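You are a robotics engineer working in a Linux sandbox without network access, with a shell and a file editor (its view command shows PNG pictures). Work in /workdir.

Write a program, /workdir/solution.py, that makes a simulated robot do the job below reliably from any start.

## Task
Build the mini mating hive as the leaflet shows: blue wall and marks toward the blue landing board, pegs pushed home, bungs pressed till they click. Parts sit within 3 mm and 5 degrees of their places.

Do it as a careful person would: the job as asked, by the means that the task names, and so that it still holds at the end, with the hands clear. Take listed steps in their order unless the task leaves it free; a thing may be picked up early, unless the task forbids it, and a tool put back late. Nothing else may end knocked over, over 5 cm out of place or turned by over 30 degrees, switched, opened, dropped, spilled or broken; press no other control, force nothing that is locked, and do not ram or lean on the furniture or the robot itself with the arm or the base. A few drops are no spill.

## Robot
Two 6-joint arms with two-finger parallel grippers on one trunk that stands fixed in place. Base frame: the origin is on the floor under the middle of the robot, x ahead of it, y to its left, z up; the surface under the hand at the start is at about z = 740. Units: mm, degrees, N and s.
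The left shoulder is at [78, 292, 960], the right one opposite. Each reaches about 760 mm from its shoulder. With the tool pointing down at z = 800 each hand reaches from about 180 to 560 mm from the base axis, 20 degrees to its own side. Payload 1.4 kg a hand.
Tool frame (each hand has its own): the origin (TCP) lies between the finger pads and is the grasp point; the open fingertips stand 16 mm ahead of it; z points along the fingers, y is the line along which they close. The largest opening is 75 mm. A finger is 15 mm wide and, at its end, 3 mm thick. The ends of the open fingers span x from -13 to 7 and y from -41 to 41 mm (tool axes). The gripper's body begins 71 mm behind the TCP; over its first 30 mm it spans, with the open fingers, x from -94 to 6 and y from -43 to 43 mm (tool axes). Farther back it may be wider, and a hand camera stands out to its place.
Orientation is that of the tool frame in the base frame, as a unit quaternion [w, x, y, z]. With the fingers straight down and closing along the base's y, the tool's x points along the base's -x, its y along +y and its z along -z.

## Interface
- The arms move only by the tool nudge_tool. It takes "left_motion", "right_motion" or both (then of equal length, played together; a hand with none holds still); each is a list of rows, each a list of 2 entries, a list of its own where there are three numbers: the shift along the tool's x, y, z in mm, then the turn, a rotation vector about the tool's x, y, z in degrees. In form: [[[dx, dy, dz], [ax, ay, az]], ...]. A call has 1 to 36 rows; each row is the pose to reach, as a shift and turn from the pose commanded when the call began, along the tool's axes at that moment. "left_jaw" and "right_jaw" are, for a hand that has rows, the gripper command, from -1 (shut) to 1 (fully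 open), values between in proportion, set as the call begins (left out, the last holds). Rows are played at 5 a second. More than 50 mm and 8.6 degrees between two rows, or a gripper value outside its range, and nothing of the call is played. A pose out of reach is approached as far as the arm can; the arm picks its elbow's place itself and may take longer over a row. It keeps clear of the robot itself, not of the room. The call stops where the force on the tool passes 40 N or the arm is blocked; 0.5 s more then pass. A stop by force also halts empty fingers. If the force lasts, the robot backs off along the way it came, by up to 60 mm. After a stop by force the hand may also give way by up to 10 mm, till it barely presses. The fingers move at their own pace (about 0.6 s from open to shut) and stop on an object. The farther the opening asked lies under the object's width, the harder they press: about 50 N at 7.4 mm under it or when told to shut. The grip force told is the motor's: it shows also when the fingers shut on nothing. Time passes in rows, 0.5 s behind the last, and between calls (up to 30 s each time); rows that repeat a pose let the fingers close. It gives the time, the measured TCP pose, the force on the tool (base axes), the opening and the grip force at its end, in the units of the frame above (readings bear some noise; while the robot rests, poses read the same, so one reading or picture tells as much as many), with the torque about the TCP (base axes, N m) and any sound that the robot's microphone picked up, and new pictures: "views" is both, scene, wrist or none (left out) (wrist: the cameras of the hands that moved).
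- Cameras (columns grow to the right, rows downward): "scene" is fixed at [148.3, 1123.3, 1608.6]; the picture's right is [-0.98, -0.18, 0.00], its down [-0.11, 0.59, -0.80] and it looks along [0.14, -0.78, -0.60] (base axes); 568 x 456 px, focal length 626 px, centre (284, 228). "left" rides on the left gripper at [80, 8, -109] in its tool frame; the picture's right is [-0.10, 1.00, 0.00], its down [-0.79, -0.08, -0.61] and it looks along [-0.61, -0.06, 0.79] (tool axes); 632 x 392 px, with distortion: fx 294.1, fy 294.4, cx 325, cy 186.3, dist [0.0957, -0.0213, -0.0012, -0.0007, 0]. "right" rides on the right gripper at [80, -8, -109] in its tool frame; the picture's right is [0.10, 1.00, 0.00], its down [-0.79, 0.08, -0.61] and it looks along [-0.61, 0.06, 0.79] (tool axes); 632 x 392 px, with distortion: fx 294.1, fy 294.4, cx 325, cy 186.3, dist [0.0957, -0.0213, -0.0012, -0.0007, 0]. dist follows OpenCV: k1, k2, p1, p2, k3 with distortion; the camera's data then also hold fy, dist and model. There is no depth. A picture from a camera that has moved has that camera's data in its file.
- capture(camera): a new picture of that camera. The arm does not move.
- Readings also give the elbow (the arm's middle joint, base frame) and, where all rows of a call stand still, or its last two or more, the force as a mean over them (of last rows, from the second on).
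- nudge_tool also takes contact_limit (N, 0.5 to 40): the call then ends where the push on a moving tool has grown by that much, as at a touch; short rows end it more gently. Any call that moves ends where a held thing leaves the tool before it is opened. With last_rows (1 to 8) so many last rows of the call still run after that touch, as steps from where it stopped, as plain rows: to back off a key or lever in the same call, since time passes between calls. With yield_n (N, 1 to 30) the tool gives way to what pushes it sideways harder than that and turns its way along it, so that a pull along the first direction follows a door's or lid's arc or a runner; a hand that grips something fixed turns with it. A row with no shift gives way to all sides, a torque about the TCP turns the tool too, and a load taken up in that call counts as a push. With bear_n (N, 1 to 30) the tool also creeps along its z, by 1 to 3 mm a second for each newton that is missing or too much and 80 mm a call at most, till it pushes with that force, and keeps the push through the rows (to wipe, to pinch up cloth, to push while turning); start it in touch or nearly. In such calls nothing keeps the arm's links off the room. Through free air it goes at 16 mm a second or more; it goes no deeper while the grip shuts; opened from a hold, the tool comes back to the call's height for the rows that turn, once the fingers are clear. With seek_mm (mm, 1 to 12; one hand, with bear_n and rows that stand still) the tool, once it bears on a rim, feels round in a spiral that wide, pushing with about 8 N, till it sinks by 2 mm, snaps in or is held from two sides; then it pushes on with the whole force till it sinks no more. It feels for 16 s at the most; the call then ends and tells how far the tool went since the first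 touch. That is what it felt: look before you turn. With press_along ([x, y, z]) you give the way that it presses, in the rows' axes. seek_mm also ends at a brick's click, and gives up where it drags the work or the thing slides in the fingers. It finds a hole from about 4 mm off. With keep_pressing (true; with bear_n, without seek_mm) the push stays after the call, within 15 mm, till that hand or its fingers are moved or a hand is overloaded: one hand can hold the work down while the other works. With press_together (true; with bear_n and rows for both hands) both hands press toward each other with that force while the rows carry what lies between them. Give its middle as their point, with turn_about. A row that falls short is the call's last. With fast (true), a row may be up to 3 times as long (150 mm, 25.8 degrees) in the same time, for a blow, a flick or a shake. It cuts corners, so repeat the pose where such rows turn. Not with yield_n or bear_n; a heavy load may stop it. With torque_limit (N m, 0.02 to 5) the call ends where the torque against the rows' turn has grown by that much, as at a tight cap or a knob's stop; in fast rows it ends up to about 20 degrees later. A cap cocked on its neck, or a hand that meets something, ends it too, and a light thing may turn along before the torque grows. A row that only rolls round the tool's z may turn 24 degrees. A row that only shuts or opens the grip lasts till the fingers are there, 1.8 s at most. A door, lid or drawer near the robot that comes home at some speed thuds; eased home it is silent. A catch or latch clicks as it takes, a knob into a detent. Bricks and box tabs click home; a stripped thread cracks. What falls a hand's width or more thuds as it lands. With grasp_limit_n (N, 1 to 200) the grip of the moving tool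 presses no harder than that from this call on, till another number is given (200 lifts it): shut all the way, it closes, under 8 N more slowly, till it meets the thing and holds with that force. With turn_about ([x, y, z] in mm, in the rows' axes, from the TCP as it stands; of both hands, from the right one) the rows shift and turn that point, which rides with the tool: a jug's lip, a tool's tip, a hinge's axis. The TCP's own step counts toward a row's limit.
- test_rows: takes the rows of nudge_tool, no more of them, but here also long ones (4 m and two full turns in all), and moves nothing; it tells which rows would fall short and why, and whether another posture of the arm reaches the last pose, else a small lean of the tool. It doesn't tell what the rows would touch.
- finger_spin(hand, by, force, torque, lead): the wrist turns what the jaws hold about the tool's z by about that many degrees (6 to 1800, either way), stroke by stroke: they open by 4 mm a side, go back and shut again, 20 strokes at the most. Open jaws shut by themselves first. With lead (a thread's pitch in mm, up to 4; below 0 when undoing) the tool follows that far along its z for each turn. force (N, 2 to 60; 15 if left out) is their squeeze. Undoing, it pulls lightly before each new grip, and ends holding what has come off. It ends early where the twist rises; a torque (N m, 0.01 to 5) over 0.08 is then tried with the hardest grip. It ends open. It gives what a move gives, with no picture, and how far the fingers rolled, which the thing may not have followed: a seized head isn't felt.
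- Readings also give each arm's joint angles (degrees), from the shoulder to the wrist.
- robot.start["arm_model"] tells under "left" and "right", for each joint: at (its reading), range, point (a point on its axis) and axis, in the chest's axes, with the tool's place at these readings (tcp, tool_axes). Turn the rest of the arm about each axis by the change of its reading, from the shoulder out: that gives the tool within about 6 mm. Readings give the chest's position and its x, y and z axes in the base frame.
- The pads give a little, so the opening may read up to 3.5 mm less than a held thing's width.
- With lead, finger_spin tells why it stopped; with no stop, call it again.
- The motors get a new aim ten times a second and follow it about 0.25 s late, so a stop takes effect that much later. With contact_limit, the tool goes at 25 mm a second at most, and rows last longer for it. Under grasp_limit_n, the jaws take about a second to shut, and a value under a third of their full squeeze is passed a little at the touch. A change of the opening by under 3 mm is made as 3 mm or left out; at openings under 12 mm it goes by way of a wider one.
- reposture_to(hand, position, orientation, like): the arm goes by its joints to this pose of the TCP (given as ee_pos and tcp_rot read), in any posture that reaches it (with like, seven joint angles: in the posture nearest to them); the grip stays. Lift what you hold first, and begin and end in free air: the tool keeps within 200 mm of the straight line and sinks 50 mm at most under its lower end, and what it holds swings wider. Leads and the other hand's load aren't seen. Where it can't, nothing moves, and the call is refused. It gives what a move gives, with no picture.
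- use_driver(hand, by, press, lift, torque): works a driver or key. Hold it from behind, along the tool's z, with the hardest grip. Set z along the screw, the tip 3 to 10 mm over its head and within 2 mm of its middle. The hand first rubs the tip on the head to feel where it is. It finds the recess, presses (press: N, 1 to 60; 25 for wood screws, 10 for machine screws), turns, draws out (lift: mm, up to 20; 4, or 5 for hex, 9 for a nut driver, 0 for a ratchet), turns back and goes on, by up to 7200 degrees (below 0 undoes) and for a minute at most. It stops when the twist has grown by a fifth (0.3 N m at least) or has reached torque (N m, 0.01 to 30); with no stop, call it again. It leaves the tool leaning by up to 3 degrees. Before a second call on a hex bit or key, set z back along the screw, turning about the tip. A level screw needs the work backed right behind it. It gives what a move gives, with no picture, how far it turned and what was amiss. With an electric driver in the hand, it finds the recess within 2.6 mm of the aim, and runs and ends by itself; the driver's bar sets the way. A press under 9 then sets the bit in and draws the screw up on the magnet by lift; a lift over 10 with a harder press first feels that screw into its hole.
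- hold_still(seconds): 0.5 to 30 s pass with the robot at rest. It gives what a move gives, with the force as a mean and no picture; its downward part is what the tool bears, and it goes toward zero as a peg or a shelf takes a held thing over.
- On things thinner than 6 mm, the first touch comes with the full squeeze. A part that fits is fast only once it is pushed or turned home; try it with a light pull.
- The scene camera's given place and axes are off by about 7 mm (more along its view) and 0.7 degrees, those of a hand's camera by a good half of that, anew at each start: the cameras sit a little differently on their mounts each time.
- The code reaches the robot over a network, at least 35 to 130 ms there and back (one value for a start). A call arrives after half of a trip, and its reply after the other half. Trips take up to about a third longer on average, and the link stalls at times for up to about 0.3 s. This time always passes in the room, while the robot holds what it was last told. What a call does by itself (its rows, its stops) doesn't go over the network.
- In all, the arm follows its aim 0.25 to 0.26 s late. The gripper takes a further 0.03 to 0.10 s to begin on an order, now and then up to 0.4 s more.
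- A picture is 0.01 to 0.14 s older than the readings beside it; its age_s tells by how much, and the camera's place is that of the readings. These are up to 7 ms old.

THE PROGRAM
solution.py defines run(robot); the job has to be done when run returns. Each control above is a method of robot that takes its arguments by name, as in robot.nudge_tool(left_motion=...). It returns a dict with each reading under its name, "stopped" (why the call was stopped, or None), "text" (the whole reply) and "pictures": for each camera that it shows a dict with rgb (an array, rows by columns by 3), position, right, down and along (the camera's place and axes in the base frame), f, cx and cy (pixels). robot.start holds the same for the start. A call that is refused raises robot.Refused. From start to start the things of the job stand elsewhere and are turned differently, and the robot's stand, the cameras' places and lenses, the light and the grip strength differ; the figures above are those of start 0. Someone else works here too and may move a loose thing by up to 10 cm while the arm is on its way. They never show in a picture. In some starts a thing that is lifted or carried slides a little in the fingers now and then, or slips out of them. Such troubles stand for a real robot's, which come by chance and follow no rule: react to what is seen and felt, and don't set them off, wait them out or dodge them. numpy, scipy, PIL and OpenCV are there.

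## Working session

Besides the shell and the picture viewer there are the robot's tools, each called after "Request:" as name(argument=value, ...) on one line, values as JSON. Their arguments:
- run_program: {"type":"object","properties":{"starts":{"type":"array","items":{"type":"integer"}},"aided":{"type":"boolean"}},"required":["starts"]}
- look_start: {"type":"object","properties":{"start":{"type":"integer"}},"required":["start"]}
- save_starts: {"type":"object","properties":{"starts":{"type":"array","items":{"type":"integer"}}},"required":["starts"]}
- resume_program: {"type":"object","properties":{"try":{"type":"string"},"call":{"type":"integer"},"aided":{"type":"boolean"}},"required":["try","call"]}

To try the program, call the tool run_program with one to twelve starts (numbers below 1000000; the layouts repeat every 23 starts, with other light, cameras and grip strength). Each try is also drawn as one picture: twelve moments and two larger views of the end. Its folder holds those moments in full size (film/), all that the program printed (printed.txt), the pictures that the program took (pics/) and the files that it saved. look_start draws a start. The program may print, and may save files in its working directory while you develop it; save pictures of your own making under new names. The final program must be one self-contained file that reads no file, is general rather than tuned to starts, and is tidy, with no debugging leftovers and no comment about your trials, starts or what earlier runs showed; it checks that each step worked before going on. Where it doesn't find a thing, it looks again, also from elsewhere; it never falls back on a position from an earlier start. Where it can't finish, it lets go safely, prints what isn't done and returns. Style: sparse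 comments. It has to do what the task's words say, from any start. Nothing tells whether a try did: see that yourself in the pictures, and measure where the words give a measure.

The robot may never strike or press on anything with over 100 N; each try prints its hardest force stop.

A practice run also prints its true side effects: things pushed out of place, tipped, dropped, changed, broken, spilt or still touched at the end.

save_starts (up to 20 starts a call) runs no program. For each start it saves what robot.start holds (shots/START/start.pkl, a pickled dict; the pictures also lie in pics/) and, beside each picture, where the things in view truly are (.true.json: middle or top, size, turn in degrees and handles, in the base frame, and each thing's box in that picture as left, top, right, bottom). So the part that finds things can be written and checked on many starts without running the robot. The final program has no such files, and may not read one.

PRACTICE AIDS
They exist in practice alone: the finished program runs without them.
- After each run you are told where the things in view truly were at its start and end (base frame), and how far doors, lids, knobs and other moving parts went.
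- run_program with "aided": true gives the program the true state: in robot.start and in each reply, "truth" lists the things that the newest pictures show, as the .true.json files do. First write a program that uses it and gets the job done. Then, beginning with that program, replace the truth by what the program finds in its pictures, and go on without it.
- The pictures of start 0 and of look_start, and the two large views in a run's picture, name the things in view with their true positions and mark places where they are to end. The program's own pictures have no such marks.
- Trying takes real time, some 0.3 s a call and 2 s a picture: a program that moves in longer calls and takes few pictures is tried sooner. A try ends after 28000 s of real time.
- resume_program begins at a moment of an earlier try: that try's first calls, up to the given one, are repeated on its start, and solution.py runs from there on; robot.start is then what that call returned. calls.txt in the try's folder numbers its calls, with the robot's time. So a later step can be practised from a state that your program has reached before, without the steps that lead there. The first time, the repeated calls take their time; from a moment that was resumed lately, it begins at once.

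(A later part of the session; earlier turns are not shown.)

```bash
cd /workdir && cat src/e_world.py src/d_view.py
```

```text
# ---------------------------------------------------------------- what is known: a Kalman filter over arms and parts

class Body:
    """A part. Its pose is kept relative to a parent: the room (None), a hand or another part."""

    def __init__(self, world, name, shape, loose=True):
        self.world, self.name, self.shape, self.loose, self.slot = world, name, shape, loose, world.allot(6)
        self.parent, self.local, self.known = None, np.eye(4), False
        world.bodies.append(self)

    @property
    def T(self):
        return self.local if self.parent is None else self.parent.T @ self.local

    def jacobian(self):
        J = np.zeros((6, len(self.world.P))) if self.parent is None else self.parent.jacobian()
        J[:, self.slot] += adjoint(self.T)
        return J

    def loosen(self, spread, frame=None):
        """Adds uncertainty along the axes of a frame; by default the room's, at the body's origin."""
        A = adjoint(inv(self.T) @ (pose(self.T[:3, 3]) if frame is None else frame))
        self.world.P[self.slot, self.slot] += A @ np.diag(np.square(spread)) @ A.T

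    def attach(self, parent):
        T, J, P = self.T, self.jacobian(), self.world.P
        F = np.eye(len(P))
        F[self.slot] = adjoint(inv(T)) @ (J if parent is None else J - parent.jacobian())
        self.world.P = F @ P @ F.T
        self.parent, self.local = parent, T if parent is None else inv(parent.T) @ T

    def reset(self, T, spread, parent=None, frame=None):
        self.parent, self.local = parent, T if parent is None else inv(parent.T) @ T
        self.world.P[self.slot] = self.world.P[:, self.slot] = 0
        self.known = True
        self.loosen(spread, frame)


class ArmModel:
    """Where a hand and its camera truly are, given the motor readings."""
    OFFSET, BASE, PLAY, MOUNT, DRIFT = (slice(k, k + 6) for k in range(0, 30, 6))
    DRIFT_SPREAD = np.array([.07, .06, .06, .1, .1, .12])
    PLAY_SCALE = np.array([.2, 3, 3, .4, .6, .8])

    def __init__(self, world, name):
        self.world, self.name, self.side = world, name, 1 if name == "left" else -1
        self.slot, self.origin = world.allot(30), pose([60, 300 * self.side, 960])
        self.errors = np.r_[np.zeros(6), 0, 0, -2, 0, -.6, 0, -.19, -.19, -.07, -.09, -.15, -.13, np.zeros(12)]
        spread = np.r_[.8, .9, 1.2, 3.5, 2, 2.5, 5, 5, 4, .5, .5, .2, [.05] * 6, 2.5, 2.5, 4.5, .3, .3, .3, self.DRIFT_SPREAD]
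        usual, mix = np.array([15., 20, 85, 75, 90, 15]), np.eye(30)
        mix[6:9, :6] = -(adjoint(pose(-forward(self.side, usual)[:3, 3])) @ joint_twists(self.side, usual))[:3]
        world.P[self.slot, self.slot] = mix @ np.diag(spread ** 2) @ mix.T
        self.q, self.command, self.play, self.opening, self.cached = None, None, np.zeros(6), 75., None

    def read(self, reply):
        q = np.delete(reply[self.name + "_joint angles"], 2)
        T = pose(reply[self.name + "_ee_pos"], quaternion_matrix(reply[self.name + "_tcp_rot"]))
        J = adjoint(inv(T)) @ joint_twists(self.side, q)
        weight = 1 / np.square([.12, .12, .12, .06, .06, .06])
        q = q + np.linalg.solve(J.T * weight @ J + np.eye(6) / .04 ** 2, J.T @ (weight * untwist(inv(forward(self.side, q)) @ T)))
        if self.command is None:
            self.command = self.q = q
        least, most = (np.tanh((self.command - q + stray) / self.PLAY_SCALE) for stray in (-.2, .2))
        self.assume(q, np.clip((self.link - q) / self.errors[self.PLAY], least, most), reply[self.name + "_gripper_width"])

    @property
    def link(self):
        """The readings less the play in the gears."""
        return self.q + self.errors[self.PLAY] * self.play

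    def assume(self, q, play, opening):
        moved = np.maximum(abs(q + self.errors[self.PLAY] * play - self.link) - .04, 0)
        kept = np.exp(-moved / 30 - .05 * min(moved.max(), 2))
        drift = np.arange(len(self.world.P))[self.slot][self.DRIFT]
        self.errors[self.DRIFT] *= kept
        self.world.P[drift] *= kept[:, None]
        self.world.P[:, drift] *= kept
        self.world.P[drift, drift] += (1 - kept ** 2) * self.DRIFT_SPREAD ** 2
        self.q, self.play, self.opening, self.cached = q, play, opening, None

    def true_angles(self, q, play):
        e, pitch, roll = self.errors, (q[..., 1:4].sum(-1) - 180) * RAD, (q[..., 4] - 90) * RAD
        q = q + e[self.OFFSET] + e[self.PLAY] * play + e[self.DRIFT]
        q[..., 3] -= np.sin(pitch) * (.35 + .25 * np.cos(roll))
        q[..., 4] -= np.sin(roll) * np.cos(pitch) * .28
        return q

    def base(self):
        return self.origin @ twist(self.errors[self.BASE]) @ inv(self.origin)

    def tool_at(self, q, play=0):
        return self.base() @ forward(self.side, self.true_angles(q, play))

    def angles_for(self, T, play=0):
        """Motor angles that truly bring the tool to T."""
        goal = inverse(self.side, inv(self.base()) @ T)
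        q = goal - self.errors[self.OFFSET]
        return q + goal - self.true_angles(q, play)

    @property
    def T(self):
        if self.cached is None:
            self.cached = self.tool_at(self.q, self.play)
        return self.cached

    def mount(self):
        return camera_mount(self.side) @ twist(self.errors[self.MOUNT])

    def camera(self):
        return self.T @ self.mount()

    def jacobian(self, of_camera=False):
        J, own = np.zeros((6, len(self.world.P))), np.zeros((6, 30))
        own[:, self.OFFSET] = own[:, self.DRIFT] = adjoint(self.base()) @ joint_twists(self.side, self.true_angles(self.q, self.play))
        own[:, self.PLAY] = own[:, self.OFFSET] * self.play
        own[:, self.BASE] = adjoint(self.origin)
        if of_camera:
            own[:, self.MOUNT] = adjoint(self.camera())
        J[:, self.slot] = own
        return J

    @property
    def shape(self):
        return gripper_shape(self.side, self.opening)


class World:
    SLACK = np.square([.1, .1, .1, .05, .05, .05])

    def __init__(self):
        self.P, self.bodies, self.arms = np.zeros((0, 0)), [], []

    def allot(self, size):
        self.P = np.pad(self.P, (0, size))
        return slice(len(self.P) - size, len(self.P))

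    def state(self):
        return [a.errors.copy() for a in self.arms], [b.local for b in self.bodies]

    def set_state(self, state, change):
        for arm, errors in zip(self.arms, state[0]):
            arm.errors, arm.cached = errors + change[arm.slot], None
        for body, local in zip(self.bodies, state[1]):
            body.local = local @ twist(change[body.slot])

    def snapshot(self):
        return self.state(), self.P.copy(), [(b.parent, b.known) for b in self.bodies]

    def restore(self, snapshot):
        self.P = snapshot[1].copy()
        self.set_state(snapshot[0], np.zeros(len(self.P)))
        for body, standing in zip(self.bodies, snapshot[2]):
            body.parent, body.known = standing

    def constrain(self, A, values, spread):
        """Takes in that A @ (change of state) should be these values."""
        PA = self.P @ A.T
        gain = PA @ np.linalg.inv(A @ PA + np.diag(np.square(spread)))
        self.set_state(self.state(), gain @ values)
        self.P = self.P - gain @ PA.T

    def recall(self, view=None):
        """Puts the arms as they were in a view, or as they are now."""
        for k, arm in enumerate(self.arms):
            arm.assume(*(view.postures[k] if view else arm.posture))

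    def in_view(self, arm, view):
        eye = inv(arm.camera())
        return [t for t in self.arms + [b for b in self.bodies if b.known] if view.may_show(t.shape, eye @ t.T)]

    def observe(self, arm, view, wanted=None, least=.45):
        """Fits the filter to the edges in a picture. Returns (share of edges found, their number) for each thing."""
        things, start = self.in_view(arm, view), self.state()
        shapes = [thing.shape for thing in things]
        wanted = [t for t in things if (t in self.bodies if wanted is None else t in wanted)]
        result, used = {}, list(wanted)
        while used:
            scores, change, shrink = self.fit_edges(arm, view, things, shapes, used, start)
            result.update(scores)
            wrong = [t for t in used if scores[t][0] < least and scores[t][1] >= 8]
            if not wrong:
                self.P = self.P - shrink
                self.P = (self.P + self.P.T) / 2
                break
            used = [t for t in used if t not in wrong]
            self.set_state(start, 0 * change)
        return result

    def fit_edges(self, arm, view, things, shapes, used, start):
        n, change, slack = 6 * len(used), np.zeros(len(self.P)), np.zeros(6 * len(used))
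        belief, limit = None, 30.
        while True:
            eye, J = inv(arm.camera()), arm.jacobian(of_camera=True)
            A = np.vstack([adjoint(inv(t.T)) @ (t.jacobian() - J) for t in used])
            prior = A @ self.P @ A.T + np.diag(np.tile(self.SLACK, len(used)))
            belief = prior if belief is None else belief
            items = [(shape, eye @ t.T) for shape, t in zip(shapes, things)]
            order, matches, widest = [things.index(t) for t in used], [], 0
            for k, e in enumerate(view.edges(items, order, eye[:3, 2], 6. if limit > 8 else 4.)):
                part = slice(6 * k, 6 * k + 6)
                if len(e) >= 8:
                    j = view.jacobian(e, items[order[k]][1])
                    spread = np.clip(1.5 * np.sqrt(((j @ belief[part, part]) * j).sum(1)), 1.2, limit / 2)
                    widest = max(widest, np.median(spread))
                    matches.append((used[k], part, j, spread, view.scan(e, np.ceil(2 * np.percentile(spread, 80)))))
            here = A @ change
            y, scores = here + slack, {t: (0., 0) for t in used}
            for narrowing in (1., .7, .5, .35):
                H, b = np.zeros((n, n)), np.zeros(n)
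                for thing, part, j, spread, scan in matches:
                    expected = j @ (y - here)[part]
                    place, strength = nearest_steps(scan, expected, np.maximum(spread * narrowing, 1))
                    scale = np.maximum(spread * narrowing * .6, .45)
                    weight = strength / (scale ** 2 + (place - expected) ** 2) / 4
                    H[part, part], b[part] = j.T * weight @ j, j.T @ (weight * (place + j @ here[part]))
                    scores[thing] = (np.mean((abs(place - expected) < .9) & (strength > 0)), len(j))
                solver = np.linalg.inv(np.eye(n) + H @ prior)
                y = prior @ solver @ b
            change = self.P @ A.T @ solver @ b
            slack = y - A @ change
            self.set_state(start, change)
            if widest < 1.6 and np.abs(y - here).max() < 1.5 or limit < 2.5:
                return scores, change, self.P @ A.T @ solver @ H @ A @ self.P
            belief, limit = 9 * prior @ solver + .1 * belief, min(limit, 2 * widest + 2) * .6

    def find_fingers(self, arm, view):
        """Corrects the camera's place on the hand from the outline of the fingers."""
        T, grid = inv(arm.mount()), np.arange(-13.5, 14, 1.5)
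        e = view.edges([(arm.shape, T)], [0], -T[:3, 2], 6.)[0]
        dark = cv2.GaussianBlur(((view.rgb.max(2) < 80) & (np.ptp(view.rgb, axis=2) < 20)).astype(np.float32), (0, 0), 2)
        shifts = np.array(list(itertools.product(grid, repeat=3)))
        uv, outward = view.pixels(apply(T, e.points) + shifts[:, None]), 3 * e.normal * np.where(e.inside[:, :1], 1, -1)
        best = shifts[(sample(dark, uv - outward) - sample(dark, uv + outward)).mean(1).argmax()]
        A = np.eye(len(self.P))[arm.slot][arm.MOUNT][:3]
        self.constrain(A, -best, [1.2, 1.2, 1.5])
        return self.observe(arm, view, [arm])[arm][0]


# ---------------------------------------------------------------- pictures

NEAR = 25.


def features(rgb):
    total = rgb.sum(-1, keepdims=True)
    return np.concatenate([2.2 * np.sqrt(total / 765 + .01), -3 * np.diff(rgb, axis=-1) / (total + 45)], -1).astype(np.float32)


def sample(image, uv):
    uv = np.asarray(uv, np.float32)
    return cv2.remap(image, uv[..., 0], uv[..., 1], cv2.INTER_LINEAR, borderMode=cv2.BORDER_REPLICATE)


class Edges:
    """Points along the visible edges of a shape, with the colours expected on their two sides."""

    def __init__(self, **columns):
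        self.__dict__.update(columns)

    def only(self, keep):
        return Edges(**{name: column[keep] for name, column in self.__dict__.items()})

    def __len__(self):
        return len(self.points)


class View:
    """An undistorted picture. Shapes are given to it as (shape, pose in the camera's frame)."""

    def __init__(self, picture, arm=None, postures=()):
        self.arm, self.postures = arm, postures
        self.h, self.w = picture["rgb"].shape[:2]
        self.f, self.c = picture["f"], np.array([picture["cx"], picture["cy"]])
        lens = np.array([[self.f, 0, self.c[0]], [0, picture.get("fy", self.f), self.c[1]], [0, 0, 1]])
        ideal = np.array([[self.f, 0, self.c[0]], [0, self.f, self.c[1]], [0, 0, 1]])
        distortion = np.array(picture.get("dist", np.zeros(5)), float)
        mx, my = cv2.initUndistortRectifyMap(lens, distortion, None, ideal, (self.w, self.h), cv2.CV_32FC1)
        self.rgb = cv2.remap(picture["rgb"], mx, my, cv2.INTER_CUBIC, borderMode=cv2.BORDER_REPLICATE)
        self.valid = (mx > 1) & (mx < self.w - 2) & (my > 1) & (my < self.h - 2)
        self.behind_hand = np.arange(self.h)[:, None] > self.c[1] + .42 * self.f
        U, _, V = np.linalg.svd(np.c_[picture["right"], picture["down"], picture["along"]])
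        self.camera = pose(picture["position"], U @ V)

    @property
    @functools.lru_cache(1)
    def light(self):
        return cv2.GaussianBlur(cv2.LUT(self.rgb, (255 * np.linspace(0, 1, 256) ** 2.2).astype(np.float32)), (0, 0), .6)

    def pixels(self, P):
        return P[..., :2] / np.maximum(P[..., 2:], 1) * self.f + self.c

    def rays(self, uv):
        uv = np.asarray(uv, float)
        return np.concatenate([(uv - self.c) / self.f, np.ones(uv.shape[:-1] + (1,))], -1)

    def may_show(self, shape, T):
        x, y, z = apply(T, shape.centre)
        return abs(x) < 1.1 * z + 1.5 * shape.radius and abs(y) < .7 * z + 1.25 * shape.radius

    def clipped(self, loop):
        kept = []
        for a, b in zip(loop, np.roll(loop, -1, 0)):
            kept += [a] * bool(a[2] > NEAR)
            if (a[2] > NEAR) != (b[2] > NEAR):
                kept.append(a + (b - a) * (NEAR - a[2]) / (b[2] - a[2]))
        return np.round(self.pixels(np.reshape(kept, (-1, 3))) * 16).astype(np.int32)

    def render(self, items):
        """Inverse depth and face number of each pixel."""
        depth, face = np.zeros((self.h, self.w), np.float32), np.full((self.h, self.w), -1, np.int32)
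        xs = ((np.arange(self.w) - self.c[0]) / self.f).astype(np.float32)
        ys = ((np.arange(self.h) - self.c[1]) / self.f).astype(np.float32)[:, None]
        first = 0
        for shape, T in items:
            P, N = apply(T, shape.vertices), shape.normals @ T[:3, :3].T
            offset = (N * apply(T, shape.anchors)).sum(1) + shape.lifts
            fixed = np.round(np.clip(self.pixels(P), -20000, 20000) * 16).astype(np.int32)
            low = np.maximum(np.minimum.reduceat(fixed[shape.corners], shape.first_corners) // 16, 0)
            high = np.minimum(np.maximum.reduceat(fixed[shape.corners], shape.first_corners) // 16 + 2, (self.w, self.h))
            nearest, farthest = (f.reduceat(P[shape.corners, 2], shape.first_corners) for f in (np.minimum, np.maximum))
            low[nearest < NEAR], high[nearest < NEAR] = 0, (self.w, self.h)
            for k in np.flatnonzero((offset < -.3) & (high > low).all(1) & (farthest > NEAR)).tolist():
                (x0, y0), (x1, y1) = low[k].tolist(), high[k].tolist()
                loops = [fixed[loop] if nearest[k] >= NEAR else self.clipped(P[loop]) for loop in shape.faces[k][0]]
                mask = cv2.fillPoly(np.zeros((y1 - y0, x1 - x0), np.uint8), [p for p in loops if len(p)], 1, shift=4, offset=(-16 * x0, -16 * y0))
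                a, b, c = (N[k] / offset[k]).tolist()
                plane = np.minimum(a * xs[x0:x1] + (b * ys[y0:y1] + c), 1 / (max(float(nearest[k]), NEAR) - .5))
                mask = mask.view(bool) & (plane > depth[y0:y1, x0:x1])
                np.copyto(depth[y0:y1, x0:x1], plane, where=mask)
                np.copyto(face[y0:y1, x0:x1], first + k, where=mask)
            first += len(shape.faces)
        return depth, face

    def edges(self, items, wanted, up, spacing=4.):
        _, face = self.render(items)
        normals = np.vstack([s.normals @ T[:3, :3].T for s, T in items] + [up])
        offsets = (normals * np.vstack([apply(T, s.anchors) for s, T in items] + [-1e6 * up])).sum(1)
        colours = np.vstack([s.colours for s, _ in items] + [TABLE])
        looks = features(colours * (.74 + .26 * normals @ up)[:, None])
        first, found = np.cumsum([0] + [len(s.faces) for s, _ in items]), []
        for k in wanted:
            shape, T = items[k]
            P, E = apply(T, shape.vertices), shape.edges
            front = offsets[first[k]:first[k + 1]] < 0
            shown = np.where(shape.rounded, front[E[:, 2]] ^ front[E[:, 3]], front[E[:, 2]] | front[E[:, 3]])
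            index = np.flatnonzero(shown & (P[E[:, :2], 2] > 12).all(1))
            along = self.pixels(P[E[index, 1]]) - self.pixels(P[E[index, 0]])
            length = norm(along, axis=1) + 1e-9
            count = np.where(length > 1.5, np.clip(np.round(length / spacing), 1, 200), 0).astype(int)
            j = np.repeat(np.arange(len(index)), count)
            share = (np.arange(len(j)) - np.repeat(np.cumsum(count) - count, count) + .5) / count[j]
            points = shape.vertices[E[index[j], 0]] * (1 - share[:, None]) + shape.vertices[E[index[j], 1]] * share[:, None]
            e = Edges(points=points, uv=self.pixels(apply(T, points)), index=index[j], share=share,
                      normal=(along / length[:, None])[j, ::-1] * [1, -1])
            e = e.only(((e.uv > 4) & (e.uv < (self.w - 5, self.h - 5))).all(1))
            Q, clear, own, beside = apply(T, e.points), np.ones(len(e), bool), np.zeros(len(e), bool), []
            for step in (-1.7, 1.7):
                x, y = np.round(e.uv + step * e.normal).astype(int).T
                i = face[y, x]
                adjacent = (i[:, None] == first[k] + E[e.index, 2:]).any(1)
                height = (normals[i] * Q).sum(1) - offsets[i]
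                own |= adjacent | ((abs(height) < 1.5) & (i >= first[k]) & (i < first[k + 1]))
                clear &= self.valid[y, x] & (adjacent | (height > -.6))
                beside.append(i)
            a, b = beside
            alike, step = (colours[a] == colours[b]).all(1), looks[b] - looks[a]
            size = norm(step, axis=1)
            e.step = step / (size[:, None] + 1e-6) * np.where(alike, abs((normals[a] - normals[b]) @ up) > .6, size > .25)[:, None]
            e.inside = np.stack([(i >= first[k]) & (i < first[k + 1]) for i in beside], 1)
            flat = ((normals[a] * normals[b]).sum(1) > .9) | shape.outline_only
            found.append(e.only(clear & own & ~(alike & flat)))
        return found

    def scan(self, e, reach):
        """Across each edge point: offsets, how well the colour step there fits, and where steps peak."""
        offsets = np.arange(-reach - 1.5, reach + 1.6, .5)
        line = e.uv[:, None] + offsets[None, :, None] * e.normal[:, None]
        light = sum(sample(self.light, line + s * (e.normal[:, None, ::-1] * [1, -1])) for s in (-1.2, 0, 1.2)) / 3
        slope = norm(light[:, 4:] - light[:, :-4], axis=2)
        look = features(255 * (light / 255) ** (1 / 2.2))
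        step = (look[:, 4:] - look[:, :-4])[:, 1:-1]
        fit = np.where(e.step.any(1)[:, None], np.maximum((step * e.step[:, None]).sum(2), 0), .6 * norm(step, axis=2))
        a, b, c = slope[:, :-2], slope[:, 1:-1], slope[:, 2:]
        peak = (b >= a) & (b > c) & (fit > .05)
        return offsets[3:-3] + .25 * np.clip((a - c) / np.minimum(a - 2 * b + c, -1e-6), -1, 1), peak * fit / (fit + .25)

    def jacobian(self, e, T):
        """Pixel motion across the edges for a twist of the shape in its own frame."""
        Q = apply(T, e.points)
        G = np.c_[e.normal, -(e.normal * Q[:, :2]).sum(1) / Q[:, 2]] * (self.f / Q[:, 2:]) @ T[:3, :3]
        return np.c_[G, np.cross(e.points, G) * RAD]


def nearest_steps(scan, expected, spread):
    places, strength = scan
    score = strength * np.exp(-.5 * ((places - expected[:, None]) / np.reshape(spread, (-1, 1))) ** 2)
    rows, best = np.arange(len(places)), score.argmax(1)
    return places[rows, best], np.where(score[rows, best] > .01, strength[rows, best], 0)
```

```bash
cd /workdir && cat sm.py dv.py pv.py ed.py; cat /tmp/r1.txt /tmp/r2.txt | tail -20; ls v/*.pk; ls runs | tail -12; python3 sm.py 022
```

```text
# sm.py RUNGLOB : one compact line of events per run
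import sys,glob,re,itertools
for d in sorted(sum([glob.glob('runs/'+a+'*') for a in sys.argv[1:]],[])):
    out=[]
    for l in open(d+'/dev.txt'):
        w=l.split()
        if len(w)<3 or not w[0].isdigit():
            if 'Error' in l:out.append('**'+l.strip()[:80])
            continue
        n,t=w[:2];w=w[2:]
        if w[0]=='aside':out.append('ASIDE')
        if w[0]=='pick':i=w.index('lean');out.append(f"{w[1][:3]}{n}:{w[i-3][0].upper()}{float(w[i-1]):.0f}"+(f"/{w[i+1]}" if w[i+1]!='0' else ''))
        if w[0]=='move' and w[-2]!='seat':out.append('>'+w[-2])
        if w[0]=='ENTER':out.append('+' if 'ok' in w else '-')
        if w[0]=='pressed':out.append('p')
        if w[0]=='find':out.append('find')
        if w[0]=='pinched':out.append('pinch'+w[2])
        if w[0]=='!!':out.append('!'+('click' if 'click' in l else 'thud' if 'thud' in l else w[1]))
        if w[0]=='deviation':
            a=[float(x) for x in re.findall(r'[\d.]+',l.split('[')[1])]
            if 1.5<a[0]<40 or (a[1]>2 and a[0]<40):out.append(f'dev{a[0]}/{a[1]}')
        if w[0]=='TROUBLE':out.append('T'+n+'('+('mis' if 'Mislaid' in l else l.split("('")[-1].split('("')[-1][4:-3][-24:])+')')
        if w[0]=='FAIL':out.append('**FAIL')
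    s=' '.join(k+(f'x{n}' if n>1 else '') for k,g in itertools.groupby(out) for n in [len(list(g))])
    print(d[5:],t+'s',s.replace(' +','+').replace(' -','-').replace(' >','>'))
import sys,re
run,a,b=sys.argv[1],int(sys.argv[2]),int(sys.argv[3]);keep=sys.argv[4:] 
for l in open(f'runs/{run}/dev.txt'):
    w=l.split()
    if len(w)>2 and w[0].isdigit() and a<=int(w[0])<=b:
        if w[2]=='see':
            k=[x for x in w[4:] if any(x.startswith(p) for p in keep)]
            if k:print(w[0],'see',w[3],*k)
        elif w[2]=='aim' and 'aim' not in keep or w[2]=='!!' and '!!' not in keep:pass
        else:
            s=' '.join([w[0]]+w[2:]).replace('[ ','[').replace(' ]',']')
            s=re.sub(r'-?\d\.\d+e[+-]\d+',lambda m:f'{float(m.group()):.1f}',s)
            if 'F' not in keep:s=re.sub(r' F \[[^\]]*\]','',s)
            if 'floor' not in keep:s=re.sub(r' floor \[.*','',s)
            print(s[:170])
# pv.py RUN call:cam[:x0,y0,x1,y1] ... -> v/a.png
exec(open('dev2.py').read())
run=sys.argv[1];L={o['n']:o for o in log2(run)};ims=[]
for a in sys.argv[2:]:
    w=a.split(':');n=int(w[0]);cam={'l':'left','r':'right','s':'scene'}[w[1]]
    while cam not in L[n]['pictures']:n-=1
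    im=pic(run,L[n],cam);im=im['rgb'] if isinstance(im,dict) else im;im=im[:,:,::-1]
    if len(w)>2:x0,y0,x1,y1=map(int,w[2].split(','));im=im[y0:y1,x0:x1]
    s=min(760/im.shape[1],480/im.shape[0]);im=cv2.resize(im,None,fx=s,fy=s,interpolation=cv2.INTER_CUBIC);cv2.putText(im,f'{n}{w[1]}',(5,20),0,.7,(0,255,255),2)
    ims.append(np.pad(im,((0,480-im.shape[0]),(0,760-im.shape[1]),(0,0))))
if len(ims)>1 and len(ims)%2:ims.append(ims[0]*0)
cv2.imwrite('v/a.png',ims[0] if len(ims)==1 else np.vstack([np.hstack(ims[r:r+2]) for r in range(0,len(ims),2)]))
def sub(f,a,b,n=1):
    f='/workdir/'+(f if '.' in f else [x for x in __import__('glob').glob('src/'+f+'_*.py',root_dir='/workdir') if 'param' not in x][0])
    s=open(f).read();assert s.count(a)>=1,(f,a);assert n!=1 or s.count(a)==1,('many',f,a);open(f,'w').write(s.replace(a,b))
v/D.pk
v/dyn.pk
v/rep_022_start0.pk
019_start0
019_start14
020_start0
021_start14
022_start0
022_start14
022_start2
022_start3
022_start4
022_start5
022_start6
022_start9
022_start0 1722s ASIDE bun42:L8>lay p dev2.85/2.0 scr61:L1+ lon87:L1+ lon116:L1+ blu141:L1+x2 gre167:L2+x2 par190:L1+x2 find cup220:R3 !None+x2-x3+ lad282:R2+x2 px2 T309(ladder is stuck)+x2 px2 T325(ladder is stuck)+x2 px2 T341(ladder is stuck)+x2 px2 T357(ladder is stuck)+x2 px2 T371(ladder is stuck)+x2 px2 T387(ladder is stuck)+x2 px2 T405(ladder is stuck)+x2 px2 **FAIL T421(   839  TROUBLE No)>lay fra430:R2+x2 px2 fra458:R2+x2 fra483:R2 T487(mis) find fra495:R2+x2 p fra530:R5/8 T546(mis) find fra555:R5/8+x2 yel589:L4 T597(mis) find yel606:L4 T613(mis) find yel622:L4 T630(mis) find yel639:L4 T652(mis) find yel661:L4 T674(mis) find yel683:L4 T696(mis) find yel705:L4 T718(mis) find yel727:L4 **FAIL whi740:L12 T749(mis) find !None T778(a row can; nothing moved) find T778(a row can;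 nothing moved) find T778(a row can; nothing moved) find T778(a row can; nothing moved) find T778(a row can; nothing moved) find T778(a row can; nothing moved) find **FAIL cov778:R2 T787(a row can; nothing moved) T788(a row can; nothing moved) T789(a row can; nothing moved) T790(a row can; nothing moved) T791(a row can; nothing moved) T792(a row can; nothing moved) T793(a row can; nothing moved) **FAIL
022_start14 1924s ASIDE bun42:L8>lay p scr60:R1 !None+ lon101:L1+ lon129:L1+ blu156:L1+x2 gre180:L1+x2 par206:L1+x2 cup229:R3+x2-x2+ lad287:R8/14+x2 px2 T314(ladder is stuck)+x2 px2 T331(ladder is stuck)+x2 px2 T352(ladder is stuck)+x2 px2 T372(ladder is stuck)+x2 px2 T396(ladder is stuck)+x2 px2 T413(ladder is stuck)+x2 px2 T436(ladder is stuck)+x2 px2 **FAIL T460(   895  TROUBLE No)>lay fra468:L2+x2 fra497:L2+x2 dev1.6/0.2 fra529:R2+x2 p fra558:R2+-+ dev1.8/0.1 yel594:L3 !thudx2 T615(mis) find T666(llow slide was not found) find T716(llow slide was not found) find T768(llow slide was not found) find T818(llow slide was not found) find T826( slide cannot be grasped)x2 **FAIL whi826:L10 T835(mis) find whi843:L10>pass T882(mis) find>None T891(lace for the white slide)>None T892(lace for the white slide)>None T893(lace for the white slide)>None T894(lace for the white slide)>None T895(lace for the white slide)>None **FAIL T896(  1908  TROUBLE No)>None T897(lace for the white slide)>None T898(lace for the white slide)>None T899(lace for the white slide)>None T900(lace for the white slide) !None>None T901(lace for the white slide)>None T902(lace for the white slide)>None T903(lace for the white slide)>None **FAIL
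022_start2 1595s ASIDE peg42:R29/-8>lay ASIDE bun73:R8 !None>lay px2 T90(bung is stuck)>lay px2 ASIDE whi102:R36/-32 T111(mis) findx2 whi128:R26>lay px2 T147(mis) findx2 whi163:R26>lay scr178:L1 T192(mis) find scr200:L1 T218(mis) find scr226:L1-x6 T360(screen does not go in)-x6 T451(screen does not go in)-x6 T560(screen does not go in)-x6 T647(screen does not go in)-x6 T737(screen does not go in)-x6 **FAIL T819(  1543  TROUBLE No)>lay lon828:L6/-8>None T841( place for the long wall) T841(se is out of reach)x6 **FAIL
022_start3 903s ASIDE bun42:R25 T55(mis) find bun64:R25>lay px2 T79(bung is stuck)>lay px2 T86(bung is stuck)>lay px2 T93(bung is stuck)>lay px2 T100(bung is stuck)>lay px2 T107(bung is stuck)>lay px2 T114(bung is stuck)>lay px2 **FAIL scr121:L1-+ lon165:L1 T174(mis) find T175(ree way for the left arm) find T205(long wall was not found) find T235(long wall was not found) find T265(long wall was not found) find T295(long wall was not found) find T325(long wall was not found) find **FAIL
022_start4 661s ASIDE find T93(bung was not found) find bun144:L8>lay T161(mis) find bun170:L26>lay px2 scr195:L1+ lon230:L5/8 T249(se is out of reach) T253(se is out of reach) T257(se is out of reach) T261(se is out of reach) T265(se is out of reach) T269(se is out of reach) T273(se is out of reach) **FAIL
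022_start5 267s ASIDE peg42:R10>lay scr57:L2+ lon82:L6/8 T96(se is out of reach) T100(se is out of reach) T104(se is out of reach) T108(se is out of reach) T112(se is out of reach) T116(se is out of reach) T120(se is out of reach) **FAIL
022_start6 4193s ASIDE bun42:L9>lay scr57:L1-x2+ lon120:L1+ T170(mis) findx2 lon190:L1-x6 T302(long wall does not go in)-x6 T409(long wall does not go in)+ lon445:L5/8+ blu481:L1+x2 gre514:L1+-+ par552:L1+-+ cup605:R10/-14-+x3 lad643:R2+x2 px2 T664(ladder is stuck)+x2 px2 T680(ladder is stuck)+x2 px2 T697(ladder is stuck)+x2 px2 T718(ladder is stuck)+x2 px2 T737(ladder is stuck)+x2 px2 T754(ladder is stuck)+x2 px2 fra772:R3+x2 p fra803:R3+x2 p fra835:R2+x2 p fra864:R2+x2 yel895:R8>pass-x6 T1061(low slide does not go in) !stopped T1071( is now the measured one) !Nonex19- !Nonex7+ !Nonex5 whi1102:R2 !Nonex18 T1120(mis) find !Nonex9 whi1129:R2 !Nonex19 T1148(mis) find !Nonex9 find !Nonex8 whi1165:R3 !Nonex39+ !Nonex5 cov1209:L2 !Nonex10 T1219(mis) find !Nonex9 cov1228:L2 !Nonex8 T1236(mis) find !Nonex9 cov1245:L2 !Nonex48- !Nonex31- !Nonex12- !Nonex21- !Nonex10- !Nonex11- !None T1379(cover does not go in) !Nonex13- !Nonex12- !Nonex10- !Nonex10- !Nonex13+ !Nonex6 lid1443:L1 !Nonex12 T1455(mis) find !Nonex8 lid1463:L1 !Nonex12 T1475(mis) find !Nonex8 lid1483:L1 !Nonex20- !Nonex13- !Nonex8- !Nonex11+ !Nonex5 peg1540:R13/-8 !Nonex11>pass !Nonex75 T1626(peg does not go in) !None>lay !Nonex7 find !Nonex9 peg1643:L1 !Nonex37 pinch19.8 !Nonex4 peg1684:L14/-8 !Nonex4 T1688(mis) find !Nonex8 peg1696:L14/-8 !Nonex2 T1698(mis) find !Nonex8 find !Nonex8 peg1714:L14/-8 !Nonex11>lay !Nonex7 peg1732:L2 !Nonex37 pinch19.5 !Nonex4 bun1773:L1 !Nonex4 T1777(mis) find !Nonex9 bun1786:L1 !Nonex3 T1789(mis) find !Nonex9 bun1798:L1 !Nonex3 T1801(mis) find !Nonex9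 bun1810:L1 !Nonex5 T1815(mis) find !Nonex9 bun1824:L1 !Nonex6 T1830(mis) find !Nonex9 bun1839:L1 !Nonex3 T1842(mis) find !Nonex9 bun1851:L1 !Nonex3 T1854(mis) find !Nonex9 bun1863:L1 !Nonex3 **FAIL bun1866:R1 !Nonex25+ !Nonex3 p !None p !None p !None p !stopped T1898( is now the measured one) !Nonex10 T1908(mis) find !Nonex9 bun1917:L1 !Nonex5 T1922(mis) find !Nonex9 bun1931:L1 !Nonex10 T1941(mis) find !Nonex9 bun1950:L1 !Nonex10 T1960(mis) find !Nonex9 find !Nonex9 bun1978:R1 !Nonex43+ !Nonex3 p !None p !None p !None p !stopped T2028( is now the measured one) !Nonex22 T2050(mis) find !Nonex9 bun2059:R1 !Nonex24 **FAIL
022_start9 965s ASIDE bun42:L8>lay p dev4.047/2.0 ASIDE bun59:R25>lay px2 T73(bung is stuck)>lay px2 T80(bung is stuck)>lay px2 T87(bung is stuck)>lay px2 T94(bung is stuck)>lay px2 T101(bung is stuck)>lay px2 T108(bung is stuck)>lay px2 T115(bung is stuck)>lay px2 **FAIL scr122:L1+ lon154:L1 T163(mis) find T193(long wall was not found) find T223(long wall was not found) find T253(long wall was not found) find T283(long wall was not found) find T313(long wall was not found) find T343(long wall was not found) find **FAIL
```

```bash
cd /workdir && sed -i "s/        if w\[0\]=='!!':out/        if w[0]=='!!' and not ('None [\\\\'stops so far' in l):out/" sm.py && grep -n "heard" runs/022_start*/dev.txt | cut -c1-200; python3 dv.py 022_start6 1863 1910 bun F | cut -c1-150
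```

```text
runs/022_start14/dev.txt:760: 610  1183    !! stopped in row 1 (left hand): the held thing left the tool; the commanded pose is now the measured one ['heard: thud', 'stopped in row 1 (left hand): the 
runs/022_start14/dev.txt:763: 611  1186    !! None ['heard: thud, thud']
runs/022_start6/dev.txt:2925:1897  3750    !! None ['heard: snap', 'stops so far: 1, the hardest at 40 N']
1863 see lrrr bun17:75/59
1863 search bung 0.86 True [379. -98. 752.] [1. -0. -176.]
1863 pick bung left seat 0.9 lean 0 w 33.0 [3. 1. 18. 26. -163. 3.]
1866 see l bun16:43/44
1866 FAIL bung the bung could not be fitted (the bung is not where it was thought to be)
1866 pick bung right seat 1.2 lean 0 w 33.0 [4. 5. 13. 134. 68. -55.]
1870 see r bun16:85/46 bun17:76/25
1872 see r bun16:62/56 bun17:76/25
1873 at grasp [4.3 -3.5 -1.6 1.2 1.2 -1.]
1874 at grasp [0.8 -1.8 -0.6 0.4 0.5 -1.]
1875 at grasp [0.5 -1.5 -0.3 0.3 0.4 -1.]
1876 width 32.2 33.0 50.9
1878 see r bun16:68/59 bun17:82/28
1878 in hand [4.0 0.1 13.9 -134.5 -68.4 54.2]
1878 move bung right seat 0.3
1879 q right [41. 28. 93. 15. 107. 15.]
1881 see lr bun16:52/81
1881 in hand [3.4 0.2 15.1 -134.7 -68.4 54.]
1883 see lr bun16:54/83
1883 in hand [3.6 0.3 14.8 -134.7 -68.4 53.9]
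1883 line 21.7 [-6.5 2.3 21.6] [0.8 0.2 0.6] F [4.3, 4.0, 0.1]
1890 see lr bun16:57/84
1890 in hand [3.4 0.3 15.1 -134.8 -68.4 53.8]
1890 line 17.5 [-1.1 0.1 17.4] [0.5 -0. 0.2] F [3.7, 3.1, -1.2]
1891 ENTER bung 12 try 0 ok 9.2 [-1.2 2. 9.1] [0.2 -0.2 0.1] F [-3.4, -1.5, 6.1]
1892 lowered 8.3 [-3.1 1.8 8.2] [0.5 -0. 0.2] F [-3.6, -2.4, 9.8]
1893 lowered 7.8 [-2.6 4.1 7.7] [1. 0.3 -0.] F [-4.4, -0.4, 11.3]
1894 pressed 4 5.0 [-2.7 1.8 5.] [0.5 -0.2 0.1] F [-6.0, -4.3, 7.4]
1895 pressed 8 2.9 [-3.3 0.3 2.8] [0. -0.3 0.3] F [-4.4, -3.1, 10.8]
1896 pressed 12 0.3 [-3.9 -1.9 0.1] [-0.6 -0.8 0.5] F [-5.4, -3.3, 15.4]
1897 pressed 16 -4.0 [-3.7 -2.9 -4.3] [-1.4 -1.2 0.6] F [-3.6, -3.7, 17.9]
1898 TROUBLE Trouble('the right arm stopped: stopped in row 7 (right hand): the arm was blocked; the commanded pose is now the measured one')
1899 move bung right seat 0.3
1901 q right [40. 27. 94. 16. 105. 16.]
1903 see lr bun16:40/83
1903 in hand [3.4 0.3 15.1 -134.8 -68.4 53.8]
1907 search bung 0.32 True [475. -3. 896.] [19. 13. 143.]
1908 TROUBLE Mislaid('the bung is not where it was thought to be')
1908 find bung
```

```bash
cd /workdir && cat dev2.py rep.py; ls runs/022_start6 | head -30; ls runs/022_start6/film; ps aux | grep python | head
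```

```text
import sys,pickle,json,inspect,time,os
os.environ['OPENBLAS_NUM_THREADS']='1'
for f in ('a_geom','b_shape','c_parts','d_view','e_world','f_find','g_space','h_hand'):exec(compile(open(f'src/{f}.py').read(),f,'exec'))
np.set_printoptions(precision=2,suppress=True,linewidth=200)
_L={}
def log(run):
    if run not in _L:_L[run]=pickle.load(open(f'runs/{run}/log.pkl','rb'))
    return _L[run]
def start(s): return pickle.load(open(f'shots/{s}/start.pkl','rb'))
def truth(start):
    T={}
    for t in json.load(open(f'shots/{start%23}/pics/000_scene.true.json'))['things']:T.setdefault(t['name'],[]).append(t)
    return T
def defaults(f): return {k:v.default for k,v in inspect.signature(f).parameters.items()}
def overlay(v,items,scale=2,col=(0,255,0),up=None):
    im=cv2.resize(v.rgb,None,fx=scale,fy=scale,interpolation=cv2.INTER_CUBIC)
    for s in v.edges(items,range(len(items)),v.camera[2,:3],3. if scale<2.5 else 2.):
        for p in s.uv: cv2.circle(im,tuple(np.round(((p+.5)*scale-.5)*16).astype(int)),8,col,-1,cv2.LINE_AA,4)
    return im
def rectify(v,T,axis,h,a0,a1,b0,b1,s=4):
    A,B=np.meshgrid(np.arange(a0*s,a1*s+1)/s,np.arange(b1*s,b0*s-1,-1)/s);P=np.stack([A,B,A*0+h],-1)[...,AXIS_ORDER[axis]]
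    uv=v.pixels(apply(T,P)).astype(np.float32);return cv2.remap(v.rgb,uv[...,0],uv[...,1],cv2.INTER_CUBIC)
def br(im,g=.7): return (255*(im/255)**g).astype(np.uint8)
exec('def grid'+open('dev.py').read().split('def grid')[1].split('PLY=')[0].replace('rgb=False','rgb=True'))
def R4(v,T,axis,h,a0,a1,b0,b1,s=4,st=10): return grid(br(rectify(v,T,axis,h,a0,a1,b0,b1,s)),a0,a1,b0,b1,s,st)
def shapefit(build,obs,fixed=(),Rs=(4,3,2,2),psig=3.,p0=None,verbose=True):
    """obs: dict(v, T=cam<-model, sig=pose prior, cam=[other items], g=group sharing one model pose shift)"""
    p0=dict(p0 or defaults(build));p=dict(p0);keys=[k for k in p if k not in fixed and isinstance(p[k],(int,float))];n=len(keys)
    gs={}
    for ob in obs: ob.setdefault('g',id(ob));gs.setdefault(ob['g'],len(gs));ob['x']=np.zeros(6);ob.setdefault('T0',ob['T'])
    N=n+6*len(gs);Y=np.zeros(N);pr=np.r_[[psig]*n,np.zeros(N-n)]
    for ob in obs:k=n+6*gs[ob['g']];pr[k:k+6]=ob.get('gsig',(3,3,3,2,2,2));ob['k']=k
    for R in Rs:
        sh=build(**p);dV=np.stack([(build(**{**p,k:p[k]+.01}).vertices-sh.vertices)/.01 for k in keys]+[sh.vertices*0],-1)[...,:n];data=[]
        for ob in obs:
            v=ob['v'];k=ob['k'];T=ob['T']=ob['T0']@twist(Y[k:k+6]+ob['x']);e=v.edges([(sh,T)]+ob.get('cam',[]),[0],v.camera[2,:3],3.)[0]
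            if len(e)<8:continue
            J=v.jacobian(e,T);E=sh.edges[e.index];t=e.share[:,None,None];K=np.zeros((len(e),N));K[:,:n]=np.einsum('ni,nik->nk',J[:,:3],dV[E[:,0]]*(1-t)+dV[E[:,1]]*t);K[:,k:k+6]=J
            data.append([ob,v.scan(e,R),J,K,np.zeros(6)])
        y=np.zeros(N)
        for s in (R*.7,R*.5,R*.35,R*.35):
            H=np.diag(1/pr**2);b=-Y/pr**2;back=[]
            for ob,sc,J,K,x in data:
                Pi=np.diag(1/np.square(ob.get('sig',(.5,.5,.5,.15,.15,.15))));ex=J@x+K@y;d,w=nearest_steps(sc,ex,max(s,1));r=d-ex;c=max(s*.5,.4);ww=w/(c*c+r*r)/5
                A=np.linalg.inv(J.T*ww@J+Pi);B=J.T*ww@K;e=J.T@(ww*d)-Pi@ob['x'];H+=K.T*ww@K-B.T@A@B;b+=K.T@(ww*d)-B.T@A@e;back.append((A,B,e));ob['inl']=((abs(r)<.8)&(w>0)).mean()
            y=np.linalg.solve(H,b)
            for D,(A,B,e) in zip(data,back):D[4]=A@(e-B@y)
        for D in data:D[0]['x']=D[0]['x']+D[4]
        Y+=y
        for i,k in enumerate(keys):p[k]=p0[k]+Y[i]
    for ob in obs:ob['T']=ob['T0']@twist(Y[ob['k']:ob['k']+6]+ob['x'])
    sd=np.sqrt(np.diag(np.linalg.inv(H)))
    if verbose:print(' '.join(f'{k}={p[k]:.2f}'+(f'(±{s:.1f})' if s>.15 else '') for k,s in zip(keys,sd)));print('inl',np.percentile([ob['inl'] for ob in obs if 'inl' in ob],[0,25,50,75,100]),len(data))
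    return p
def flat(t,z=740): return pose([*t['centre'][:2],z],rz(t['yaw']))
def replay(run,st,add=None,verbose=False,passes=1):
    """calibrates on the floor; returns world and (index, arm, view, camera pose) for each picture"""
    W=World();W.arms+=[ArmModel(W,'left'),ArmModel(W,'right')];s=start(st);A={a.name:a for a in W.arms}
    for a in W.arms:a.read(s)
    for a in W.arms:W.find_fingers(a,View(s['pictures'][a.name]))
    Body(W,'floor',floor_shape(),flat(truth(st)['hive floor'][0])@pose([12.5,0,0]),[.3,.3,.01,.01,.01,.3])
    if add:add(W)
    for p in range(passes):
      out={}
      for i,o in enumerate(log(run)):
        for a in W.arms:a.read(o)
        for h,pic in o['pictures'].items():
            if h=='scene':continue
            v=View(pic);c0=A[h].camera();t=time.time();r=W.observe(A[h],v);v.C=A[h].camera();v.arm=A[h];v.own=[(A[h].shape,inv(A[h].mount()))];v.tools={a.name:a.T for a in W.arms};out[i if h==o.get('hand',h) else (i,h)]=v
            if verbose:print(i,h[0],untwist(inv(c0)@v.C),{b.name:(round(float(x[0]),2),x[1]) for b,x in r.items()},round(time.time()-t,2))
    return W,out
def obs_for(V,T,idx=None,others=(),g=None,gsig=(2,2,.5,.7,.7,1.5),**k):
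    return [dict(v=v,T=inv(v.C)@T,cam=v.own+[(s,inv(v.C)@X) for s,X in others],g=g,gsig=gsig,**k) for i,v in V.items() if idx is None or i in idx]
def ovl(obs,shape,n=6,r=None,cols=3,size=500):
    ims=[]
    for ob in sorted([o for o in obs if 'inl' in o],key=lambda o:apply(o['T'],shape.centre)[2])[:n]:
        v=ob['v'];uv=v.pixels(apply(ob['T'],shape.vertices));lo=np.maximum(uv.min(0)-8,0).astype(int);hi=np.minimum(uv.max(0)+8,(v.w,v.h)).astype(int);s=size/max(hi-lo)
        im=br(cv2.resize(v.rgb[lo[1]:hi[1],lo[0]:hi[0]],None,fx=s,fy=s,interpolation=cv2.INTER_CUBIC))
        for p in v.edges([(shape,ob['T'])]+ob['cam'],[0],v.camera[2,:3],2.)[0].uv: cv2.circle(im,tuple(np.round(((p-lo+.5)*s-.5)*16).astype(int)),12,(0,255,0),-1,cv2.LINE_AA,4)
        ims.append(im)
    return ims
def log2(run,pics=False):
    L=[];f=open(f'runs/{run}/log.pk','rb')
    while True:
        try:L.append(pickle.load(f))
        except EOFError:break
    import glob
    for cam in ('left','right','scene'):
        fs=sorted(glob.glob(f'runs/{run}/pics/*_{cam}.png'),key=lambda x:int(os.path.basename(x).split('_')[0]));ps=[o['pictures'][cam] for o in L if cam in o['pictures']]
        for p,x in zip(ps,fs if len(fs)<=len(ps)+1 else fs[-len(ps):]):p['file']=x
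    return L
def pic(run,o,cam):
    return dict(o['pictures'][cam],rgb=np.ascontiguousarray(cv2.imread(o['pictures'][cam]['file'])[:,:,::-1]))
def plot(series,w=420,h=330,title=''):
    im=np.full((h,w,3),255,np.uint8);X=np.concatenate([s[0] for s in series]);Y=np.concatenate([s[1] for s in series]);x0,x1,y0,y1=X.min(),X.max(),Y.min(),Y.max()
    f=lambda x,y:(int(35+(x-x0)/(x1-x0+1e-9)*(w-45)),int(h-20-(y-y0)/(y1-y0+1e-9)*(h-40)))
    for lo,hi,ax in((x0,x1,0),(y0,y1,1)):
        st=10**np.floor(np.log10((hi-lo)/2+1e-9));st*=1 if (hi-lo)/st<8 else 2 if (hi-lo)/st<14 else 5
        for t in np.arange(np.ceil(lo/st),hi/st)*st:
            a,b=(f(t,y0),f(t,y1)) if ax==0 else (f(x0,t),f(x1,t));cv2.line(im,a,b,(220,220,220));cv2.putText(im,f'{t:.3g}',(a[0]-10,h-5) if ax==0 else (0,a[1]+4),0,.38,(0,0,0),1,cv2.LINE_AA)
    for s,c in zip(series,[(200,0,0),(0,0,220),(0,150,0),(200,120,0),(150,0,150),(0,150,150)]*3):
        p=[f(*z) for z in zip(s[0],s[1])]
        if len(s)<3:
            for a,b in zip(p,p[1:]):cv2.line(im,a,b,c,1,cv2.LINE_AA)
        for a in p:cv2.circle(im,a,2,c,-1)
    cv2.putText(im,title,(40,14),0,.5,(0,0,0),1,cv2.LINE_AA);return im

_Body=Body
def Body(W,name,shape,T=None,spread=None,loose=True):
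    b=_Body(W,name,shape,loose)
    if T is not None:b.reset(T,spread)
    return b
# rep.py RUN : replays a run offline, dumps the world at each look -> v/rep_RUN.pk
import sys,os,pickle;os.environ['OPENBLAS_NUM_THREADS']='1'
import numpy as np
G={};exec(open('dev2.py').read(),G)
def replay(run,until=10**9,hook=None):
    L=G['log2'](run);S={'__name__':'sol'};exec(compile(open(f'runs/{run}/solution.py').read(),'sol','exec'),S)
    class End(BaseException):pass
    def full(o):
        o=dict(o);o['pictures']={c:G['pic'](run,o,c) for c in o['pictures']};return o
    class R:
        class Refused(Exception):pass
        start=full(L[0]);k=0
        def __getattr__(s,name):
            def call(**kw):
                if R.k+1>=len(L) or L[R.k+1]['n']>until:raise End
                o=L[R.k+1]
                if o['call']!=name or any(np.shape(kw.get(m,0))!=np.shape(o['kw'].get(m,0)) or abs(np.array(kw.get(m,0))-o['kw'].get(m,0)).max()>.5 for m in('left_motion','right_motion')):
                    if name=='nudge_tool' and R.bad<3:R.bad+=1;raise R.Refused('x')
                    print('diverged at',o['n']);raise End
                R.k+=1;R.bad=0;S['DEV'].update(n=o['n'],t=o.get('t',0));return full(o)
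            return call
    R.bad=0;S['Logged']=lambda r:r;S['checkpoint']=lambda B:None;S['DEV']['path']='/tmp/rep_%s.txt'%run;out=[];study=S['Site'].study;keep={}
    def study2(s,views):
        r=study(s,views);keep['B']=s
        if len(views)<=2:
            for v in views:
                eye=S['inv'](v.arm.camera());out.append(dict(n=S['DEV']['n'],cam=v.arm.name,eye=v.arm.camera(),hands=[(h.side,h.opening,eye@h.T) for h in s.hands],
                    bodies=[(b.name,eye@b.T,b.parent and b.parent.name,r.get(b)) if b.known else None for b in s.world.bodies]))
        if hook:hook(s,views,S)
        return r
    S['Site'].study=study2
    try:S['run'](R())
    except End:pass
    return out,keep['B'],S
if __name__=='__main__':
    for run in sys.argv[1:]:
        out,B,S=replay(run);pickle.dump(out,open(f'v/rep_{run}.pk','wb'));print(run,len(out),S['DEV']['n'])
calls.txt
cp1102.pk
cp120.pk
cp1209.pk
cp1443.pk
cp1540.pk
cp1684.pk
cp1773.pk
cp42.pk
cp445.pk
cp481.pk
cp514.pk
cp552.pk
cp57.pk
cp605.pk
cp643.pk
cp772.pk
cp803.pk
cp835.pk
cp864.pk
cp895.pk
dev.txt
film
film.png
log.pk
pics
printed.txt
solution.py
00_0s.png
01_85s.png
02_223s.png
03_347s.png
04_673s.png
05_1024s.png
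06_1406s.png
07_1920s.png
08_2622s.png
09_3067s.png
10_3592s.png
11_4193s.png
agent     7083  0.0  0.0   4320  2644 ?        S    16:46   0:00 grep python
```

```bash
cd /workdir && rm -f v/a.png; cat runs/022_start6/printed.txt | tail -5; tail -3 runs/022_start6/calls.txt; python3 dv.py 022_start6 2010 2032 bun F | cut -c1-150; python3 pv.py 022_start6 1890:l 1890:r 1903:l 1903:r
```

```text
seated 18 failed ['bung', 'bung'] cpu 341
2081 4186.7 s nudge_tool
2082 4187.5 s nudge_tool
2083 4193.0 s nudge_tool
2012 see lr bun16:55/103
2012 in hand [19.9 0.1 5.5 21.4 -134.0 -8.5]
2012 line 14.7 [3.4 -2. 14.7] [-0.3 -0.2 -0.3] F [-0.9, -2.9, -4.3]
2021 ENTER bung 12 try 0 ok 3.7 [2.2 -0.9 3.6] [-0.3 -0.1 0.] F [-0.8, -0.1, 5.7]
2022 lowered 3.1 [1.6 -0.3 3.] [-0. 0.1 -0.5] F [-2.1, -1.0, 8.0]
2023 lowered 3.0 [0.2 1.5 2.8] [0.7 0.4 0.] F [-2.7, -2.3, 8.1]
2024 pressed 4 2.5 [0.3 1.1 2.4] [0.6 0.4 0.1] F [-3.2, -1.6, 7.8]
2025 pressed 8 1.2 [0.4 0.1 1.1] [0.3 0.4 0.2] F [-4.7, -3.1, 9.7]
2026 pressed 12 -1.1 [0.4 -1. -1.1] [-0. 0.3 0.3] F [-2.1, -2.0, 14.0]
2027 pressed 16 -3.3 [1.3 -2.6 -3.4] [-0.5 0.1 0.3] F [-2.7, -2.0, 17.9]
2028 TROUBLE Trouble('the right arm stopped: stopped in row 7 (right hand): the arm was blocked; the commanded pose is now the measured one')
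2029 move bung right seat 0.0
2031 q right [37. 28. 92. 13. 93. 1.]
```

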